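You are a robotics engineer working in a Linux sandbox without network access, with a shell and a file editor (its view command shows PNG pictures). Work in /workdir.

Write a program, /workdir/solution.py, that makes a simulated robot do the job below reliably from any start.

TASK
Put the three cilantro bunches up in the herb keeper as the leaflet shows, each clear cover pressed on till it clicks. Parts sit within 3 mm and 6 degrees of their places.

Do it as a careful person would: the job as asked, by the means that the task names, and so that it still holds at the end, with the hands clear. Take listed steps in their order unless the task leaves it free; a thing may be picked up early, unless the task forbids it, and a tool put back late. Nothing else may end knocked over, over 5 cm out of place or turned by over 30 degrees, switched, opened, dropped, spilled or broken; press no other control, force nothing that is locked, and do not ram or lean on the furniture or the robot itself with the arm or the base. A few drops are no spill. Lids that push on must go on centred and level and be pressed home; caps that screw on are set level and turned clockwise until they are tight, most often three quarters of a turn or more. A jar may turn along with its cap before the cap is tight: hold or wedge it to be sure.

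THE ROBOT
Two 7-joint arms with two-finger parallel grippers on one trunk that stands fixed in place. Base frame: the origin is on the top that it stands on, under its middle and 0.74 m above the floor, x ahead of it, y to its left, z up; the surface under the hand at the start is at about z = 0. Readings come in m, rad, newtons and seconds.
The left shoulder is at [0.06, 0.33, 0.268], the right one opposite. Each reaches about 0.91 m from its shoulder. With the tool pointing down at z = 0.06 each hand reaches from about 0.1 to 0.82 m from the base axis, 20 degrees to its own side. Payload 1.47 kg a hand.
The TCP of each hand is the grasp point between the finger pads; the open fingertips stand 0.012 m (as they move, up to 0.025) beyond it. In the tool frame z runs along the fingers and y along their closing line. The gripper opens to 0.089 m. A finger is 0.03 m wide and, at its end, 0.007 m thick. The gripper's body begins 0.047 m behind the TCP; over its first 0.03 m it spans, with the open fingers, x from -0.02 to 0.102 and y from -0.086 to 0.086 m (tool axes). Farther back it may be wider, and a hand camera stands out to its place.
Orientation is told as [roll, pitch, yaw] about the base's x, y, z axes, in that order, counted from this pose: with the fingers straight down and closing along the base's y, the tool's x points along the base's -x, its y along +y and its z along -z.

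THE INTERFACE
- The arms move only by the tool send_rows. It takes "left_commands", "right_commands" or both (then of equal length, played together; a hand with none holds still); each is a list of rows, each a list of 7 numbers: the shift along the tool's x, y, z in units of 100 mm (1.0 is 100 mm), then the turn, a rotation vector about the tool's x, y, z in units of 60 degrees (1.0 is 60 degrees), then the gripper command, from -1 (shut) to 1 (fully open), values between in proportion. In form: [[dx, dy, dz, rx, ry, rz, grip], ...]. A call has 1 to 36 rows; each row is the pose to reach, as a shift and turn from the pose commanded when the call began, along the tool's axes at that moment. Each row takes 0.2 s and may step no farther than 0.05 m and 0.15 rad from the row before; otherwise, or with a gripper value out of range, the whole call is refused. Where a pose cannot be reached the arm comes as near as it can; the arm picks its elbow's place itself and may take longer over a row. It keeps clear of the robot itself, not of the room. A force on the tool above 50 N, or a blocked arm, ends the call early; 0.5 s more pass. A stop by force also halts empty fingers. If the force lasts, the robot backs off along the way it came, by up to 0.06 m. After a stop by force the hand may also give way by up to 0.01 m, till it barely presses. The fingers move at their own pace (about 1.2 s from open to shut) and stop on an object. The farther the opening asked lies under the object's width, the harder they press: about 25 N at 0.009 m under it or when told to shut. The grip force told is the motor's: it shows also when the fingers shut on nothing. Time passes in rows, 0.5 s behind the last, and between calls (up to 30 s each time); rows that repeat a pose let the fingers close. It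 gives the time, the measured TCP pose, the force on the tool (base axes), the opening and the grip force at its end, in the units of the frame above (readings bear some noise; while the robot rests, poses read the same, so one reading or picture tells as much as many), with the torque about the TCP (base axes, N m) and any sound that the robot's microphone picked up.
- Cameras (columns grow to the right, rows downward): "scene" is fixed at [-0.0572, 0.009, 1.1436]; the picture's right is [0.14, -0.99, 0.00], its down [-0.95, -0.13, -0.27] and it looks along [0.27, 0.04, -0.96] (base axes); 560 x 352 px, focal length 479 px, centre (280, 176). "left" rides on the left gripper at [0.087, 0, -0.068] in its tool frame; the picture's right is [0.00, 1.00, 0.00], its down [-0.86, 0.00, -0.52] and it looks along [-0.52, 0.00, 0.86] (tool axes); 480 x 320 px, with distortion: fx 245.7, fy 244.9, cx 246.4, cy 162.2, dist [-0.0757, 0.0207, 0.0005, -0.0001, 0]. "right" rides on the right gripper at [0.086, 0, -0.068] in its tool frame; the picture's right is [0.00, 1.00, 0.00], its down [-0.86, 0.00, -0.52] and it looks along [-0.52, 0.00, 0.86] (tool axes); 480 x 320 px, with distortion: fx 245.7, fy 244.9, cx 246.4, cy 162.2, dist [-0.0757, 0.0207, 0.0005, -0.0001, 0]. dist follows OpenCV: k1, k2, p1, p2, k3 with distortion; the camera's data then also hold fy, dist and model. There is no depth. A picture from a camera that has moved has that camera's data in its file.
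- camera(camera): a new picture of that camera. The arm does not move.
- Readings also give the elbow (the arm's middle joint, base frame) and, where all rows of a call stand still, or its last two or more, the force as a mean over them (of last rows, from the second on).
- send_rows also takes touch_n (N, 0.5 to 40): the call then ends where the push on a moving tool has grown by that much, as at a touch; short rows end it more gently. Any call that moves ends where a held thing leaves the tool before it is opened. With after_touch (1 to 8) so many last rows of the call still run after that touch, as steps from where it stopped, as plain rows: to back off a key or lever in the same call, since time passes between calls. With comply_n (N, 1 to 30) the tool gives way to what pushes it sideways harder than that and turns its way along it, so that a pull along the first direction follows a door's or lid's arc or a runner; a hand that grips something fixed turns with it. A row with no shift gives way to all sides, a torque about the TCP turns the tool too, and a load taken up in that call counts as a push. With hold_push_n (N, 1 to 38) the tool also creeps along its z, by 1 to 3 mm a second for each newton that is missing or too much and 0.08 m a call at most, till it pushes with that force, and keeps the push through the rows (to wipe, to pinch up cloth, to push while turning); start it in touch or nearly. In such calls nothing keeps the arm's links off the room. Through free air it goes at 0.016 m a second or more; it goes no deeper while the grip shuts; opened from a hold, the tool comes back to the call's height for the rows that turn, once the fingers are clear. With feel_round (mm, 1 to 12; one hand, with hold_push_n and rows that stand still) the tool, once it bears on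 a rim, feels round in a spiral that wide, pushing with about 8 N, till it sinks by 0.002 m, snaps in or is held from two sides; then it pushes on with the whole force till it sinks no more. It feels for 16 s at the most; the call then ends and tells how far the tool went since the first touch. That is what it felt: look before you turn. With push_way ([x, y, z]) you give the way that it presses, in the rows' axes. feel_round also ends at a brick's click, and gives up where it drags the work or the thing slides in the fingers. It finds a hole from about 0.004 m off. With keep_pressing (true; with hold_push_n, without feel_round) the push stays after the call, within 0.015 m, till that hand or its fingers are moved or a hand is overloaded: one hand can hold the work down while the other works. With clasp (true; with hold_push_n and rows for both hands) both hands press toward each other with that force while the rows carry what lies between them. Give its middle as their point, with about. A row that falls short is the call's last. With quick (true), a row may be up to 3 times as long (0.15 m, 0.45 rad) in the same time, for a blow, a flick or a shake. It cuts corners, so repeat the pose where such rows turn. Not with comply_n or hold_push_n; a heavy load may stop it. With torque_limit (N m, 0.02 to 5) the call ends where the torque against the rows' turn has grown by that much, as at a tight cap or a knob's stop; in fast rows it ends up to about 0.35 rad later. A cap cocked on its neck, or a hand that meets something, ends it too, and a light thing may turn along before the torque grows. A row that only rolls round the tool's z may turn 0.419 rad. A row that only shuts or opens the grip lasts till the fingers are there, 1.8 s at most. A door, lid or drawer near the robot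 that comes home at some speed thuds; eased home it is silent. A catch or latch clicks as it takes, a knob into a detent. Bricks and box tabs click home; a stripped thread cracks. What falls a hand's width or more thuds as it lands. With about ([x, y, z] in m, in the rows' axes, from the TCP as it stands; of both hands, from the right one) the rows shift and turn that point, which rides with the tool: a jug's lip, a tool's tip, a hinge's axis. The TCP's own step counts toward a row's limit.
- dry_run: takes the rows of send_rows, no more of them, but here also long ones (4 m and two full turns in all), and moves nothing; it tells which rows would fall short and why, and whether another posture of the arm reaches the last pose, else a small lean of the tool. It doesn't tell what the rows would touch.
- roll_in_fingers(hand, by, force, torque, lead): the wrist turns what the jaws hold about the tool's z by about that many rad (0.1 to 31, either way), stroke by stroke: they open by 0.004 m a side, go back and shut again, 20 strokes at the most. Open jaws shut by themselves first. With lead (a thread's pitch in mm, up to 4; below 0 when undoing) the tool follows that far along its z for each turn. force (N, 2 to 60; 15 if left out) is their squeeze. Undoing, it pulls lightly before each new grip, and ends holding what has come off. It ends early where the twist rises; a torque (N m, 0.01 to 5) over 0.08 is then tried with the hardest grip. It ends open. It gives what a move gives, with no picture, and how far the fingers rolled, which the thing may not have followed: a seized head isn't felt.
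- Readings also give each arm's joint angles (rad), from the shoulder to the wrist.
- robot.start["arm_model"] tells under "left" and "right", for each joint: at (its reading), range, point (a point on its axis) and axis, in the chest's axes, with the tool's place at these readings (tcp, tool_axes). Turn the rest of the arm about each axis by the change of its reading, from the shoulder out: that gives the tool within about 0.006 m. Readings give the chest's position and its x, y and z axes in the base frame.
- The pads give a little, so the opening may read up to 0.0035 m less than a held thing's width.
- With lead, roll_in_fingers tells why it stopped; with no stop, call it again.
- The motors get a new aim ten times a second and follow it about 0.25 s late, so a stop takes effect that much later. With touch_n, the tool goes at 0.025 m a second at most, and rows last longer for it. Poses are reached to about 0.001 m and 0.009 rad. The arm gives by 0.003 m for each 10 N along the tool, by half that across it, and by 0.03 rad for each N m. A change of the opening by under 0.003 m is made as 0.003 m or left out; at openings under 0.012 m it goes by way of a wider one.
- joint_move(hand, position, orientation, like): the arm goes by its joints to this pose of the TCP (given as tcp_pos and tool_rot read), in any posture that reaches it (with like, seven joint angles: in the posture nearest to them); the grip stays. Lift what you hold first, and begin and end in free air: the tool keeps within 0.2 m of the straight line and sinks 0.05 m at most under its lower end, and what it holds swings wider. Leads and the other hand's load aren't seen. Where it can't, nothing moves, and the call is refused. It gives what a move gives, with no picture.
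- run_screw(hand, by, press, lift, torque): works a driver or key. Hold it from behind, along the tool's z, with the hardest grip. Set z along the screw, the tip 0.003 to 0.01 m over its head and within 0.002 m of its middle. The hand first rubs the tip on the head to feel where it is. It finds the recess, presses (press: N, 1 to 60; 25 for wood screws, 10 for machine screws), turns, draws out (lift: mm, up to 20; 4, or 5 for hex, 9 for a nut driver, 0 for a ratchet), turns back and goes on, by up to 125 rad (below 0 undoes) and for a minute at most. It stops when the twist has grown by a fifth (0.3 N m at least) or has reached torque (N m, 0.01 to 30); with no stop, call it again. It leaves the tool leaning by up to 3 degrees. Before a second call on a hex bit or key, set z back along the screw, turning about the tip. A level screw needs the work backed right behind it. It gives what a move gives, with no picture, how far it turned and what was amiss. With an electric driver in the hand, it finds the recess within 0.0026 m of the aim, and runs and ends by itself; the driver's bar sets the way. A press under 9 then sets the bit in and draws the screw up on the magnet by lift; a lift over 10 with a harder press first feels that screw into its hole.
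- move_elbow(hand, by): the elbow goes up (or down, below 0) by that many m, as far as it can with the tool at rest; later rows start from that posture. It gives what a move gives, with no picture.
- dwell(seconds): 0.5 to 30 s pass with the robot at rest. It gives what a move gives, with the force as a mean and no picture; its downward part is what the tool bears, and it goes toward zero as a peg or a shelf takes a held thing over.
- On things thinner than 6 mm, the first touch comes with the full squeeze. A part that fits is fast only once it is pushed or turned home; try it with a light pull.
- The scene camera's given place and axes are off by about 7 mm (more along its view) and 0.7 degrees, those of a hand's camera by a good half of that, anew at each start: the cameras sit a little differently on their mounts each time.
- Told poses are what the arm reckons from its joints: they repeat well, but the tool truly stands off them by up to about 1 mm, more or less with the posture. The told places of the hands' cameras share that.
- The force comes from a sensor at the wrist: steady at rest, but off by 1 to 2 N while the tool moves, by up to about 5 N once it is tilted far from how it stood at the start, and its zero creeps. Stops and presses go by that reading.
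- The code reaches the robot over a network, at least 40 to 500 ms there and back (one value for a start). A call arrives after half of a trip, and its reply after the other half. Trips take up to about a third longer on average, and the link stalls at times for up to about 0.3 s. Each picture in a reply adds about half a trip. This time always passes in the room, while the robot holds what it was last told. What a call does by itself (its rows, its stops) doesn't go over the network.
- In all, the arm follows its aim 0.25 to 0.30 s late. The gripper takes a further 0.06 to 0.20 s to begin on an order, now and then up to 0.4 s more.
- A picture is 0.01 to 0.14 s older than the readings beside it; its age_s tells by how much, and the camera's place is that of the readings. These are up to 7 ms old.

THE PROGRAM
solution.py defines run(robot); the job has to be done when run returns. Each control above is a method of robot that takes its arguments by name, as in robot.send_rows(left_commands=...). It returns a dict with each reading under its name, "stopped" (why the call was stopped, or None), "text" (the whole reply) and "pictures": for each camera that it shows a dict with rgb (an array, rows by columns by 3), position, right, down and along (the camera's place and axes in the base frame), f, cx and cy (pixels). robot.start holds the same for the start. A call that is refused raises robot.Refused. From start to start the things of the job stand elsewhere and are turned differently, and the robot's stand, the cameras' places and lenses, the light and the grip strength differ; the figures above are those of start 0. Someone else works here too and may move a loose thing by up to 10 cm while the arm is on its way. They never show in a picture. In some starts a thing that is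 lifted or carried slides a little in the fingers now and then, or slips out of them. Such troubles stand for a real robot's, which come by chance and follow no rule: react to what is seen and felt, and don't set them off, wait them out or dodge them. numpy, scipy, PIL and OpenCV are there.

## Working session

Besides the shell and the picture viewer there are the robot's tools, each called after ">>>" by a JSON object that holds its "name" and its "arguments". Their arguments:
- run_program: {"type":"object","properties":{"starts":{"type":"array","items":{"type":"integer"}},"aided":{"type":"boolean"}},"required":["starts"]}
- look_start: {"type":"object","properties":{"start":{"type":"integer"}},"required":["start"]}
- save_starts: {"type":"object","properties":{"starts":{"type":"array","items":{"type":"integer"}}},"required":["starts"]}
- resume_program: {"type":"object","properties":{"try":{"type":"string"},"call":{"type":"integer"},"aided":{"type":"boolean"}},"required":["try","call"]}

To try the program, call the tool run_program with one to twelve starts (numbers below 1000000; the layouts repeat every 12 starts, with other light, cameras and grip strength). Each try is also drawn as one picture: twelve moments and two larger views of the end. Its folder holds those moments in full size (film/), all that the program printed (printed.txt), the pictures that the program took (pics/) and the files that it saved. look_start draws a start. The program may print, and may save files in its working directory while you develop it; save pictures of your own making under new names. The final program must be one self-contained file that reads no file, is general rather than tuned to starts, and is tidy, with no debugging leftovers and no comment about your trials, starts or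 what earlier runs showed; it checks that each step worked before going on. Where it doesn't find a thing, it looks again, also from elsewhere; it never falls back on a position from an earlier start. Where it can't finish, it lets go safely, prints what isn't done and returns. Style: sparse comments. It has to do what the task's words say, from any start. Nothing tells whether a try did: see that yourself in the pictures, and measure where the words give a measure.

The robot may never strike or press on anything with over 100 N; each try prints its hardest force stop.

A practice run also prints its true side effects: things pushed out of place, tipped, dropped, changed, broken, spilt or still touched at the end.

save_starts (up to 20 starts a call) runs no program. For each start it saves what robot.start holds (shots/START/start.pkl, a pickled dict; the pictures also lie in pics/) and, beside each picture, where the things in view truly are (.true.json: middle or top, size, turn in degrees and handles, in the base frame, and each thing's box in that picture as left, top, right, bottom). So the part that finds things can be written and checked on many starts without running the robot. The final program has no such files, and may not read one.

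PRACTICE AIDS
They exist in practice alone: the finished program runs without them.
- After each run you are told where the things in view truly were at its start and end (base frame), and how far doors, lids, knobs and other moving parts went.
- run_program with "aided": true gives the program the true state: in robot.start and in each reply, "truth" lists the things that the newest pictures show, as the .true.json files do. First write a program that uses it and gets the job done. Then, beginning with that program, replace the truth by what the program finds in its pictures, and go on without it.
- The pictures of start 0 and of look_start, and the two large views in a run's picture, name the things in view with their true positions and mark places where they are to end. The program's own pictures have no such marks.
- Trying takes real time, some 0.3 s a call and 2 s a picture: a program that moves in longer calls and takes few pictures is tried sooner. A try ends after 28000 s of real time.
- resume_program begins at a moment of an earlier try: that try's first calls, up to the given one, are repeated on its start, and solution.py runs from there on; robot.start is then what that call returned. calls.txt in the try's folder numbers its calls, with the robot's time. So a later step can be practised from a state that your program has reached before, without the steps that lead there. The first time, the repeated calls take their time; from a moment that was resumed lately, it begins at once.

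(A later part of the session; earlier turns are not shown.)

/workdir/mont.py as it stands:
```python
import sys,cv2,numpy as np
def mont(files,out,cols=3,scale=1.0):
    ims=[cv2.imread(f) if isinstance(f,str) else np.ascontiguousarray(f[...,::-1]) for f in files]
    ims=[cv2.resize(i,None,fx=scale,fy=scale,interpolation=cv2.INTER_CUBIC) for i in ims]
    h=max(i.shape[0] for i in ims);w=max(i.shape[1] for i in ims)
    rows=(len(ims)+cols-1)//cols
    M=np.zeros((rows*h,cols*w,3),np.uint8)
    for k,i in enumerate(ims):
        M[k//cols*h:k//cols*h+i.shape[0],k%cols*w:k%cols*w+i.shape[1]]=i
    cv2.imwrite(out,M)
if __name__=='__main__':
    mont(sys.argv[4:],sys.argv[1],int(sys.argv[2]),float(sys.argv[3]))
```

```bash
cd /workdir; cat src/f_shapes.py; cat sim.py
```

```text
# ---------------------------------------------------------------- the parts

class Shape:
    """A solid of revolution. Its section runs from the bottom up the outside and down the inside, in mm."""

    GRAIN = 0.00025

    def __init__(self, section, middle):
        self.section = (np.array(section, float) - [0, middle]) / 1000
        self.radius, self.low, self.high = self.section[:, 0].max(), self.section[:, 1].min(), self.section[:, 1].max()
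        self.ahead = np.roll(self.section, -1, 0)
        self.face = unit((self.ahead - self.section) @ [[0, -1], [1, 0]])
        self.corner = unit(self.face + np.roll(self.face, 1, 0))
        cells = np.round((self.section - [0, self.low]) / self.GRAIN).astype(np.int32) + [0, 4]
        self.solid = cv2.fillPoly(np.zeros(cells.max(0)[::-1] + 4, np.float32), [cells], 1)

    def contains(self, points):
        cells = np.stack([np.hypot(points[..., 0], points[..., 1]), points[..., 2] - self.low], -1) / self.GRAIN
        return sample(self.solid, cells + [0, 4]) > 0.5

    def edges(self, eye, outline_only, step=0.004):
        """Points and tangents of the edges seen from an eye; on the outline they run so that the solid is inside."""
        curves, bearing, distance = [], np.arctan2(eye[1], eye[0]), np.hypot(eye[0], eye[1])
        for (r, h), (r2, h2), face, corner in zip(self.section, self.ahead, self.face, self.corner):
            if r > 0:
                points, tangents = circle(r, h, int(2 * np.pi * r / step) + 4)
                curves.append((points, tangents, np.cross(tangents, Z) * corner[0] + corner[1] * Z))
            graze = (r - face[1] * (eye[2] - h) / face[0]) / distance if face[0] > 0.3 else 2
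            for side in (1, -1) if abs(graze) < 1 else ():
                out = heading(bearing + side * np.arccos(graze))
                points, tangents = line(out * r + h * Z, out * r2 + h2 * Z, int(abs(h2 - h) / step * 1.5))
                curves.append((points, tangents, out * face[0] + face[1] * Z + 0 * points))
        points, tangents, outward = joined(curves)
        ray = unit(eye - points)
        reach = np.arange(0.0005, min(self.high - self.low + 2 * self.radius, 0.08), 0.001)[:, None, None] * ray
        keep = ~self.contains(points + 0.0006 * outward + reach).any(0)
        if outline_only:
            keep &= ~self.contains(points + 0.0006 * outward - reach).any(0)
        flip = np.sign((np.cross(ray, tangents) * outward).sum(-1, keepdims=True))
        return points[keep], (tangents * flip)[keep]


class Kind:
    """A kind of part. Sizes are given in mm from its lower end and kept in m from its centre.

    Its shape shows in the map named by colour, and finely in the one named by edge. Rods (from, to, radius) enclose
    it. Holds are (height, width) of the places to grip, the best first; the fingers are asked to close by pinch more
    than the width. Seat is the z of its lower end when put up."""

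    def __init__(self, name, colour, edge, centre, section, rods, holds, seat, pinch=9, lean=0.0, inset=0.0025,
                 least_met=0.52):
        self.name, self.colour, self.edge, self.inset, self.least_met = name, colour, edge, inset, least_met
        self.shape, self.pinch, self.lean = Shape(section, centre), pinch / 1000, lean
        self.rods = (np.array(rods, float) - [centre, centre, 0]) / 1000
        self.holds = (np.array(holds, float) - [centre, 0]) / 1000
        self.low, self.high = self.rods[:, 0].min(), self.rods[:, 1].max()
        self.seat = (seat + centre) / 1000


CUP = Kind("cup", "pale", "rgb", 29,
           section=[(0, 0), (23, 0), (24, 1), (24, 41), (28, 43), (28, 48), (24, 48), (24, 58), (21.6, 58), (20.6, 4),
                    (0, 4)],
           rods=[(0, 58, 24), (42, 48, 28)], holds=[(45.5, 56), (20, 48), (10, 48)], seat=14)
HOLDER = Kind("stem holder", "emerald", "rgb", 18,
              section=[(7.2, 0), (19.7, 0), (20.3, 26), (23.4, 26), (23.4, 36), (16.3, 36), (7.2, 26)],
              rods=[(0, 26, 20.3), (26, 36, 23.4)], holds=[(31, 47), (10, 40)], seat=46)
BUNCH = Kind("bunch", "green", "greenness", 62, section=[(0, 0), (5.8, 0), (5.8, 58.5), (0, 58.5)],
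             rods=[(0, 67, 6), (67, 81, 9), (81, 144, 21)], holds=[(52, 11.7), (45, 11.7)], seat=18,
             pinch=2.9, lean=1.2, least_met=0.42)  # the stems bruise in a firmer grip
COVER = Kind("cover", "ring", "greenness", 3.5, section=[(27, 0), (28, 0), (28, 7), (27, 7)],
             rods=[(0, 106, 28), (106, 112, 24)], holds=[(72, 55), (88, 55), (56, 55), (40, 55)], seat=62,
             inset=0.001, least_met=0.42)
STANDING_COVER = Kind("cover", "shade", "shade", 3.5, rods=[(0, 112, 28)], holds=[(72, 55)], seat=62, inset=0.001,
                      section=[(0, 0), (28, 0), (27.2, 104), (25, 109), (20, 112), (0, 112)], least_met=0.4)
KINDS = (CUP, HOLDER, BUNCH, COVER)
RIM_OPENING = {CUP: 0.04, HOLDER: 0.034, COVER: 0.0}  # that sets the fingertips on a part's top
GLASS = Shape([(0, 7), (27.5, 7), (27.5, 103), (20, 112), (0, 112)], 3.5)
LEAVES = Shape([(0, 83), (12, 83), (18, 92), (18, 135), (12, 142), (0, 142)], 62)


class Part:
    """A part with its pose, how well that fitted the pictures, and those pictures."""

    def __init__(self, kind, centre, axis, met=1.0, views=()):
        self.kind, self.centre, self.axis, self.met, self.views = kind, centre, unit(axis), met, list(views)

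    @property
    def look(self):
        """The kind that it is known by in pictures: of a cover that stands on the table the ring hardly shows."""
        return STANDING_COVER if self.kind is COVER and self.axis[2] > 0.9 and self.centre[2] < 0.025 else self.kind

    def middle(self):
        return self.at((self.kind.low + self.kind.high) / 2)

    def at(self, height):
        return self.centre + height * self.axis

    def matches(self, other, distance, angle):
        return norm(self.centre - other.centre) < distance and angle_between(self.axis, other.axis) < angle

    def can_roll(self):
        return self.kind is not BUNCH and abs(self.axis[2]) < 0.5

    def rods(self):
        return [Rod(self.at(a), self.at(b), radius) for a, b, radius in self.kind.rods]

    def skin(self):
        """Points on the enclosing rods."""
        local = [circle(r, h, 8 if r > 0.01 else 3)[0] for a, b, r in self.kind.rods
                 for h in np.linspace(a, b, int((b - a) / 0.03) + 2)]
        return self.centre + np.vstack(local) @ frame_about(self.axis).T


class PartFit:
    """Edges of a part. Parameters: shifts along, and turns about the first two of, the given axes."""

    def __init__(self, shape, views, centre, axes):
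        self.shape, self.views, self.centre, self.axes = shape, views, centre, axes

    def pose(self, x):
        return self.centre + self.axes @ x[:3], self.axes @ turn([x[3], x[4], 0])

    def edges(self, x, channel):
        centre, R = self.pose(x)
        return [(view, *self.shape.edges((view.eye - centre) @ R, channel != "rgb")) for view in self.views]

    def place(self, x, view, local):
        centre, R = self.pose(x)
        return local @ R.T + centre


def band_side(bunch, view):
    """The side of a bunch's rubber band that faces a view."""
    return bunch.centre + 0.005 * frame_about(bunch.axis, view.eye - bunch.centre)[:, 0]


def band_place(bunch, views):
    """The bunch's centre as the views show it by its band."""
    normal, pull = np.eye(3) / 0.01 ** 2, np.zeros(3)
    for view in views:
        near_side = band_side(bunch, view)
        uv, size = view.project(near_side), 0.004 * view.focal[0] / norm(near_side - view.eye)
        spot, around = uv, grid(*[np.arange(-5, 5.1, 0.25)] * 2)
        for reach in (5, 2):
            pixels = spot + size * around[norm(around) < reach]
            weights = sample(view.band, pixels)
            spot = (weights @ pixels + 1e-6 * spot) / (weights.sum() + 1e-6)
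        if weights.mean() > 0.08 and sample(view.open, pixels).mean() > 0.95:
            J = (view.project(near_side + 1e-4 * np.eye(3)) - uv).T / 1e-4
            normal, pull = normal + J.T @ J / 0.6 ** 2, pull + J.T @ (spot - uv) / 0.6 ** 2
    return bunch.centre + np.linalg.solve(normal, pull)


def fit_part(guess, views, reaches=(5, 4, 3), axes=None, spread=(.01, .01, .01, .3, .3), look=None):
    look = look or guess.look
    if look is BUNCH:  # the stems' edges tell little of depth and tilt
        guess = Part(BUNCH, band_place(guess, views), guess.axis * [1, 1, abs(guess.axis[2]) > 0.35])
        spread = (.0005, .0005, .0005, .05, .3)
    model = PartFit(look.shape, views, guess.centre, frame_about(guess.axis) if axes is None else axes)
    stages = [(look.colour, reach) for reach in reaches] + [(look.edge, reach) for reach in (2, 1.5, 1.5)]
    x, met = fit_edges(model, np.zeros(5), np.array(spread), stages)
    centre, R = model.pose(x)
    return Part(guess.kind, centre, R[:, 2], met, views)


def directions(tilts, step):
    return np.vstack([heading(np.linspace(0, 2 * np.pi, max(1, round(360 * np.sin(t) / step)), endpoint=False))
                      * np.sin(t) + np.cos(t) * Z for t in np.radians(tilts)])


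def contrast(shape, centre, axis, views, maps, shifts, inset, outset, cap=1.0):
    """By how much a map is higher just inside a shape's outline than outside, for each shift of the shape."""
    R, total, count = frame_about(axis), 0, 0
    for view, colour in zip(views, maps):
        points, tangents = shape.edges((view.eye - centre) @ R, True, 0.007)
        uv, normal = view.normals(points @ R.T + centre, tangents @ R.T)
        normal *= view.focal[0] / norm(view.eye - centre)
        uv = uv + (view.project(centre + shifts) - view.project(centre))[:, None]
        shown = sample(view.open, uv)
        step = sample(colour, uv - inset * normal) - sample(colour, uv + outset * normal)
        total += (np.clip(step / cap, -1, 1) * shown).sum(1)
        count += 0.8 * shown.sum(1) + 0.2 * len(points)
    return total / np.maximum(count, 1)


def outline_guesses(kind, views, spot, axes, shifts):
    """For each axis the place near a spot that suits the kind's colour best; the best guess first."""
    look = Part(kind, spot, axes[0]).look
    maps = [cv2.GaussianBlur(getattr(view, look.colour), (0, 0), 1) for view in views]
    guesses = []
    for axis in axes:
        score = contrast(look.shape, spot, axis, views, maps, shifts, look.inset, 0.0035)
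        guesses.append(Part(kind, spot + shifts[score.argmax()], axis, score.max()))
    return sorted(guesses, key=lambda part: -part.met)


def rest_patterns(kind):
    """Ways in which a part may rest, as (height of its centre, axes to try, pattern for probe)."""
    if kind is STANDING_COVER:
        rims = ((0.028, 0, 0.5), (0.026, 0.104, 0.5), (0.018, 0, -0.5), (0.036, 0.104, -0.5))
        return [(z, [Z], [("dark_line", circle(r, z + h, 24)[0], weight) for r, h, weight in rims]) for z in (0.004, 0.012)]
    if kind is COVER:
        return [(z, [a], [("ring", circle(0.028, 0, 24)[0] @ frame_about(a).T + z * Z, 1)])
                for z in (0.028, 0.036) for a in directions([90], 15)[:12]]
    if kind is BUNCH:
        stems = np.linspace(-0.05, -0.01, 8)[:, None]
        return [(z, [a], [("green", stems * a + z * Z, 0.5), ("band", np.array([z * Z]), 0.5)]
                 + [("green", stems * a + side * np.cross(a, Z) + z * Z, -0.25) for side in (0.016, -0.016)])
                for z in (0.016, 0.028) for a in directions([90], 10)]
    core, around = circle(0.012, 0, 8)[0], circle(0.05, 0, 16)[0]
    return [(z, directions([0, 22, 88, 180], 20), [(kind.colour, core + z * Z, 1), (kind.colour, around + z * Z, -0.7)])
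            for z in (0.024, 0.036)]


def glass_side(cover, views):
    """The cover with its axis toward where the glass tints the wood, and how clear that was."""
    maps = [cv2.blur(view.blueness, (3, 3)) for view in views]
    tint = [contrast(GLASS, cover.centre, way * cover.axis, views, maps, np.zeros((1, 3)), 0.007, 0.004, 0.1)[0]
            for way in (1, -1)]
    way = np.sign(cover.axis[2]) if abs(cover.axis[2]) > 0.7 else np.sign(tint[0] - tint[1])
    return Part(COVER, cover.centre, way * cover.axis, cover.met, views), max(tint)


def best_views(views, point, count=5):
    return sorted((view for view in views if view.sees(point)), key=lambda view: norm(view.eye - point))[:count]


def colour_match(part, views):
    """How well the pictures' colours bear a fitted part out."""
    look = part.look
    maps = [getattr(view, look.colour) for view in views]
    match = contrast(look.shape, part.centre, part.axis, views, maps, np.zeros((1, 3)), look.inset, 0.0035)[0]
    if look is BUNCH:
        match = min(match, np.mean([sample(view.band, view.project(band_side(part, view))) for view in views]))
    return match


def confirm(part, views, **options):
    """The part fitted afresh to these views, or None if they don't show it about there."""
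    part = fit_part(part, views, **options)
    match = colour_match(part, views)
    log("confirm", part.kind.name, part.centre, part.axis, len(views), "met", part.met, match)
    return part if part.met > 0.85 * part.kind.least_met and (match > 0.15 or part.met > 0.58) else None


def held_bunch(guess, p, R, view):
    """The bunch in the hand at p, R, traced by its stems in a view from the side."""
    angle, slide, aside = grid(np.radians(np.arange(-40, 41, 2)), np.arange(-7, 8) * 0.002, np.arange(-3, 4) * 0.002).T
    pinched = (p - guess.centre) @ guess.axis
    axes = turn(angle[:, None] * R[:, 1]) @ guess.axis
    across = np.cross(axes, R[:, 1])
    centres = guess.at(pinched) + (slide - pinched)[:, None] * axes + aside[:, None] * across
    heights = np.arange(BUNCH.low + 0.001, 0.03, 0.002)
    stems = centres[:, None] + heights[:, None] * axes[:, None]
    colour, evidence, shown = cv2.blur(view.green, (3, 3)), -0.3, heights + slide[:, None] < 0.018
    for offset, weight in ((-0.009, -0.5), (-0.003, 0.5), (0.003, 0.5), (0.009, -0.5)):
        uv = view.project(stems + offset * across[:, None])
        evidence, shown = evidence + weight * sample(colour, uv), shown * sample(view.open, uv)
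    score = (evidence * shown).sum(1) - 0.5 * ((angle / 0.4) ** 2 + (slide / 0.012) ** 2 + (aside / 0.005) ** 2)
    weights = np.exp((score - score.max()) / 0.15)
    log("stems", score.max(), np.degrees(angle[score.argmax()]), slide[score.argmax()], aside[score.argmax()])
    return Part(BUNCH, weights @ centres / weights.sum(), weights @ axes) if score.max() > 2.5 else None


def held_part(guess, views):
    """The part in the hand that took the first view. It may have slid or turned between the flat pads."""
    p, R = views[0].p, views[0].R
    if guess.kind is BUNCH:
        return held_bunch(guess, p, R, views[1]) if len(views) > 1 else None
    ticks = np.arange(-5, 6) * 0.003
    shifts = grid(ticks, [0.0], ticks) @ R.T
    slid = max((outline_guesses(guess.kind, views, p + S @ (guess.centre - p), [S @ guess.axis], shifts)[0]
                for S in turn(np.outer(np.radians(np.arange(-40, 41, 5)), R[:, 1]))), key=lambda part: part.met)
    loose = 1.0 if len(views) > 1 else 0.2
    fits = [fit_part(part, views, axes=frame_about(part.axis, R[:, 1]), spread=(.0007, .005, .005, .15 * loose, .012))
            for part in (guess, slid)]
    part = fits[int(fits[1].met > fits[0].met + 0.06)]
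    if part.kind in (CUP, HOLDER) and len(views) > 1:  # a narrow flange can also cock between them
        cocked = fit_part(part, views, spread=(.005, .005, .005, .1, .1))
        log("cocked", cocked.met, np.degrees(angle_between(cocked.axis, part.axis)))
        part = cocked if cocked.met > part.met + 0.06 else part
    log("held fits", fits[0].met, fits[1].met, (fits[1].centre - fits[0].centre) * 1000, colour_match(part, views))
    if part.met < 0.7 * part.kind.least_met:
        return None
    if part.kind is COVER and part.matches(guess, 0.004, 0.08):  # its thin ring tells less than the grip does
        return fit_part(guess, views, axes=frame_about(guess.axis, R[:, 1]), spread=(.0003, .001, .001, .004, .002))
    return part


def leaning_bunch(upright, views):
    """A bunch that stands in its holder, where it may lean a little; its met tells how clearly the leaves show."""
    maps = [cv2.blur(view.leafy, (3, 3)) for view in views]
    axes, pivot = directions([0, 3.5, 7], 2.5), upright.at(-0.027)
    scores = np.array([contrast(LEAVES, pivot + 0.027 * axis, axis, views, maps, np.zeros((1, 3)), 0.004, 0.004)[0]
                       for axis in axes])
    axis = unit(np.exp((scores - scores.max()) / 0.015) @ axes)
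    log("lean", axis, scores.max(), scores.min())
    return Part(BUNCH, pivot + 0.027 * axis, axis, scores.max())


def identify(kind, views, spot, axes):
    """The part that lies at a spot, if there is one."""
    ticks = np.arange(-3, 4) * 0.003
    guesses = outline_guesses(kind, views, spot, axes, grid(ticks, ticks, ticks[1:-1]))
    if guesses[0].met < 0.1:
        return None
    unlike = []
    for guess in guesses:
        if len(unlike) < 4 and all(guess.axis @ other.axis < 0.85 for other in unlike):
            unlike.append(guess)
    part = max((fit_part(guess, views) for guess in unlike), key=lambda part: part.met + 0.04 * part.axis[2])
    match, tint = colour_match(part, views), 1.0
    if kind is COVER:
        part, tint = glass_side(part, views)
    log("identify", kind.name, part.centre, part.axis, len(views), guesses[0].met, "met", part.met, match, tint)
    fair = part.met > kind.least_met or (part.met > 0.75 * kind.least_met and part.met + match > 1)
    return part if fair and match > 0.2 and tint > 0.12 else None


def is_free(part, parts):
    """Whether a part takes up other room than these do."""
    return not any(clearance(other.rods(), part.middle()[None], 0.0) < -0.004
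                   or other.kind is part.kind and norm(other.centre - part.centre) < 0.012 for other in parts)


def find_parts(kind, views, low, high, fixtures, known, wanted):
    """Loose parts of a kind between two corners of the table, other than the known ones."""
    parts = []
    for look in (STANDING_COVER, COVER) if kind is COVER else (kind,):
        if len(parts) == wanted:
            break
        rests = rest_patterns(look)
        places, scores = probe(views, low, high, 0.004, [pattern for _, _, pattern in rests])
        spots, score = places + np.array([z for z, _, _ in rests])[scores.argmax(0), None] * Z, scores.max(0)
        solids = fixtures + [rod for part in known + parts for rod in part.rods()]
        score[clearance(solids, spots[:, None], 0.0) < 0.004] = 0
        for _ in range(wanted + 10):
            i = score.argmax()
            if len(parts) == wanted or score[i] < 0.12:
                break
            seen = best_views(views, spots[i])
            part = identify(kind, seen, spots[i], rests[scores[:, i].argmax()][1]) if len(seen) > 1 else None
            if (part and 0 < part.centre[2] < 0.08 and clearance(solids, part.skin(), 0.0) > -0.012
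                    and is_free(part, known + parts)):
                parts.append(part)
                solids = solids + part.rods()
                score[clearance(part.rods(), spots[:, None], 0.0) < (0.002 if kind is COVER else 0.015)] = 0
            score[norm(spots - spots[i]) < 0.022] = 0
    return parts


exec(open('dev.py').read())
def slide(arm,p,R=None):
    R=arm.R if R is None else R
    for x in straight(arm.p,p):
        arm.q=follow(arm.side,arm.q,x,R);assert np.isfinite(arm.q).all()
    arm.p,arm.R=tool_pose(arm.side,arm.q)
def fake(j):
    def take(arm,part,grip,pick):
        arm.set_opening(pick.opening)
        if not j.travel(arm,pick.postures): raise Trouble('no way to pick')
        slide(arm,pick.p);arm.grip=grip;arm.set_opening(grip.width);j.scene.loose.remove(part);slide(arm,pick.end)
        print('  take',arm.side,part.kind.name,part.centre.round(2),'grip %.2f pick %.2f'%(grip.cost,pick.cost),grip.held.axis.round(2),end=' ')
    def put_up(arm,slot,put):
        j.park(j.other(arm))
        if not j.travel(arm,put.postures): raise Trouble('no way to put')
        w=j.post_watcher(arm,put);slide(arm,put.p);j.scene.slots[slot].append(arm.grip.held.kind);arm.grip=None;arm.set_opening(put.opening);slide(arm,put.end)
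        print('slot',slot,'put %.2f'%put.cost,put.R[:,2].round(2),'' if w else 'NO WATCHER',end=' ')
    def lay_down(arm,places):
        for place in places:
            put=Put(arm,j.obstacles(arm),place,arm.grip,.11).best()
            if put and j.travel(arm,put.postures):
                slide(arm,put.p);arm.grip=None;arm.set_opening(put.opening);slide(arm,put.end);j.scene.loose.append(place);print('LAY',place.centre.round(2),place.axis.round(1),end=' ');return
        raise Trouble('no place')
    j.take,j.put_up,j.lay_down,j.look_closely=take,put_up,lay_down,lambda k:None
    return j
def play(snap):
    j=fake(restore(snap));VERB[0]=False
    for kind in KINDS:
        if kind is BUNCH: t=time.time();print('  runs',[round(j.scene.roll_to_edge(p),3) for p in j.scene.loose_parts(COVER)]);j.secure_cover();print('%.0fs'%(time.time()-t))
        for _ in range(6):
            if not j.scene.open_slots(kind): break
            t=time.time()
            try: j.bring(kind)
            except Trouble as e: print('TROUBLE',e);return j
            print('%.0fs'%(time.time()-t),flush=True)
    return j
if __name__=='__main__':
    for run in sys.argv[1:]:
        print(run);play(load_run(run)[0]['snaps'][0])
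```

```bash
cd /workdir; ls runs | tail -12; grep -h -B6 -A3 "STOP" runs/033_start231/*log.txt runs/033_start233/*log.txt | cut -c1-260; cat dev.py | head -60
```

```text
032_start222
032_start223
032_start224
032_start228
033_start229
033_start230
033_start231
033_start232
033_start233
033_start234
033_start235
033_start236
travel right 1 miss 0.0605 t 836.0
  pic 114 call 407
confirm cover [0.38, -0.4919, 0.0382] [0.7873, 0.6163, 0.0161] 1 met 0.6565 0.3941
   TRUE before cover [0.42, -0.462, 0.038] tilt 90 est-true [0.4, 1.6, -0.3] 89.4
at part [0.1158, -0.0072, -0.0036] [-0.8, 1.4, -0.5]
shut 0.0549 22.0 [-0.9, 1.3, 0.4]
  STOP call 412 send_rows stopped in row 7 (right hand): the held thing left the tool; the commanded pose is now the measured one [-0.188, -0.82, 0.065, 2.136, 0.049, 1.827, -2.225] [-0.007, 0.604, 0.075, 1.716, -0.546, 1.758, 2.728]
TROUBLE the cover slipped out of the fingers [0.3787, -0.4927, 0.1118]
way () False 1
travel right 1 miss 0.0495 t 858.7
--
down [0.1, 0.2, 8.3] [0.0, 0.9, -2.7]
push 8 {'feel_round': 5} [0.3543, -0.1597, 0.1233] [-4.3, -3.5, 5.5] the right tool went since the first touch: [0.0, 0.0053, 0.0002]
down again [0.7, 4.9, 2.8] [-2.5, -1.6, 1.4]
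push 13 {} [0.3548, -0.1603, 0.1222] [-3.5, -4.7, 12.2] 
  NOTE call 467 heard: snap
push 20 {} [0.3548, -0.1606, 0.1216] [-4.4, -6.3, 18.9] heard: snap
  STOP call 469 send_rows stopped in row 9 (right hand): the arm was blocked (forearm on something outside); the commanded pose is now the measured one [-0.45, 0.401, 1.0, 1.95, 0.775, 1.124, -0.698] [-1.098, 0.546, 0.92, 2.122, 0.476, 1.522, 0.735]
way () False 1
travel left 1 miss 0.0185 t 1022.7
way () False 1
--
  pic 91 call 330
stems 11.4558 4.0 0.002 -0.004
hold [-2.1, 3.7, 1.0] 3.9944
   TRUE held bunch [0.298, -0.155, 0.2] tilt 3 est-true [-0.9, 1.8, -0.4] 3.9
base from here [0.4056, -0.9192, 0.9279, -0.002] 0.5467
down [0.2268, 0.5938, 0.433] [0.4, 0.9, -0.5]
  STOP call 334 send_rows stopped in row 9 (right hand): the arm was blocked; the commanded pose is now the measured one [0.641, 0.689, 0.129, 1.189, 0.408, 1.656, 1.686] [-1.185, 0.415, 0.913, 2.276, 0.497, 1.522, 0.616]
  pic 92 call 335
  pic 93 call 336
lean [-0.0427, 0.1122, 0.9928] 0.7032 0.0879
--
  pic 103 call 365
confirm cover [0.3903, -0.1227, 0.0274] [0.485, -0.8745, -0.005] 1 met 0.6504 0.6062
   TRUE before cover [0.416, -0.17, 0.028] tilt 90 est-true [0.4, 1.3, -1.5] 91.7
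at part [-0.1971, 0.7878, -0.3031] [0.6, 0.6, -0.1]
shut 0.0561 23.9 [0.4, 0.5, 0.5]
  MOVED call 370 send_rows clear cover [0.401, -0.15, 0.028] 90
  STOP call 370 send_rows stopped in row 6 (right hand): the held thing left the tool; the commanded pose is now the measured one [0.199, -0.829, -0.117, 2.136, -0.086, 1.831, 1.67] [-0.565, 0.206, 0.665, 2.307, 0.534, 1.021, -2.344]
TROUBLE the cover slipped out of the fingers [0.3909, -0.1229, 0.0919]
way () False 1
travel right 1 miss 0.0262 t 713.7
import sys,time,pickle,glob,json
for f in sorted(glob.glob('src/*.py')): exec(compile(open(f).read(),f,'exec'))
np.set_printoptions(precision=4,suppress=True,linewidth=170)
from mont import mont
VERB=[True]
def log(*a):
    if VERB[0]: print(*[np.round(x,4).tolist() if isinstance(x,np.ndarray) else round(float(x),4) if isinstance(x,(float,np.floating)) else x for x in a])
report=report_part=lambda *a:None
def things(r):
    T=r['truth'];return T['things'] if isinstance(T,dict) else T
def load(s,run='007'):
    S=pickle.load(open(f'runs/{run}_start{s}/shots.pkl','rb'));st=pickle.load(open(f'shots/{s}/start.pkl','rb'))
    L={c:Arm(type('R',(),{'start':st}),c).lens for c in SIDES};sc=st['pictures']['scene'];L['scene']=Lens(sc)
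    pose,q=find_keeper(View(sc,L['scene']),[.35,0],[.15,.2],np.radians([-3,0,3]));pose,q=find_keeper(View(S[0]['pic'],L['right']),pose,[.04,.04],pose[2]+np.radians([-4,-2,0,2,4]));K=Keeper(pose)
    for c in ('right','left'): calibrate(K,L[c],[x['pic'] for x in S if x['cam']==c and x['tag']=='cal'])
    for x in S:
        x['view']=View(x['pic'],L[x['cam']])
        if x['cam']!='scene': x['view'].hide_fingers(.0888)
    return S,K,L
def draw(v,pts,centre=None,half=60,K=4,img=None):
    im=np.clip((v.rgb if img is None else img)*1.3,0,255).astype(np.uint8)[...,::-1]
    if centre is None: o=np.zeros(2);im=cv2.resize(im,None,fx=K,fy=K,interpolation=cv2.INTER_CUBIC)
    else:
        o=np.round(v.project(centre))-half;im=cv2.resize(cv2.getRectSubPix(np.ascontiguousarray(im),(2*half+1,2*half+1),tuple(map(float,o+half))),None,fx=K,fy=K,interpolation=cv2.INTER_CUBIC)
    for u in (v.project(pts)-o+.5)*K-.5 if len(pts) else []:
        cv2.circle(im,tuple(np.round(np.clip(u,-1e4,1e4)).astype(int).tolist()),1,(255,0,255),-1)
    return im
KN={k.name:k for k in KINDS}
def fake_arm(side,q,opening=.06):
    a=Arm.__new__(Arm);a.side=side;a.outward=1 if side=='left' else -1;a.q=np.array(q);a.p,a.R=tool_pose(side,a.q);a.opening=opening;a.grip=None;a.snags=[];a.asked=opening;a.reply={'time_s':0};st=pickle.load(open('shots/0/start.pkl','rb'));a.lens=Arm(type('R',(),{'start':st}),side).lens;return a
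def restore(s):
    j=Job.__new__(Job);j.left,j.right=j.arms=[fake_arm(c,s['q'][c]) for c in SIDES]
    sc=j.scene=Scene.__new__(Scene);sc.keeper=Keeper(s['keeper']);sc.scene_eye=np.array(s['eye']);sc.edges=s['edges']
    e=sc.easel=Easel.__new__(Easel);e.pose=np.array(s['easel']);e.margin=.004
    B=[Box(*b) for b in s['boards']];sc.boards,sc.rails=B[:2],B[2:];sc.clicked=set();sc.loose=[Part(KN[n],np.array(c),np.array(a)) for n,c,a in s['loose']]
    sc.slots=[[KN[n] for n in k] for k in s['slots']];sc.standing={}
    j.round,j.doubted,j.unfound=0,None,0;j.tries=dict.fromkeys(KINDS,0);sc.lost_at=sc.keeper.centre
    for a in j.arms:
        def jl(q,a=a): a.q=q;a.p,a.R=tool_pose(a.side,q);return True
        def so(o,a=a): a.opening=a.asked=o
        a.joint_line=jl;a.set_opening=so
    return j
def load_run(run):
    D=pickle.load(open(f'runs/{run}/shots.pkl','rb'));L={}
    for c,d in D['lens'].items(): L[c]=Lens.__new__(Lens);L[c].__dict__.update(d)
    def view(i):
        x=D['shots'][i];return View(x['pic'],L[x['cam']]).hide_fingers(x['opening'])
    return D,L,view
```

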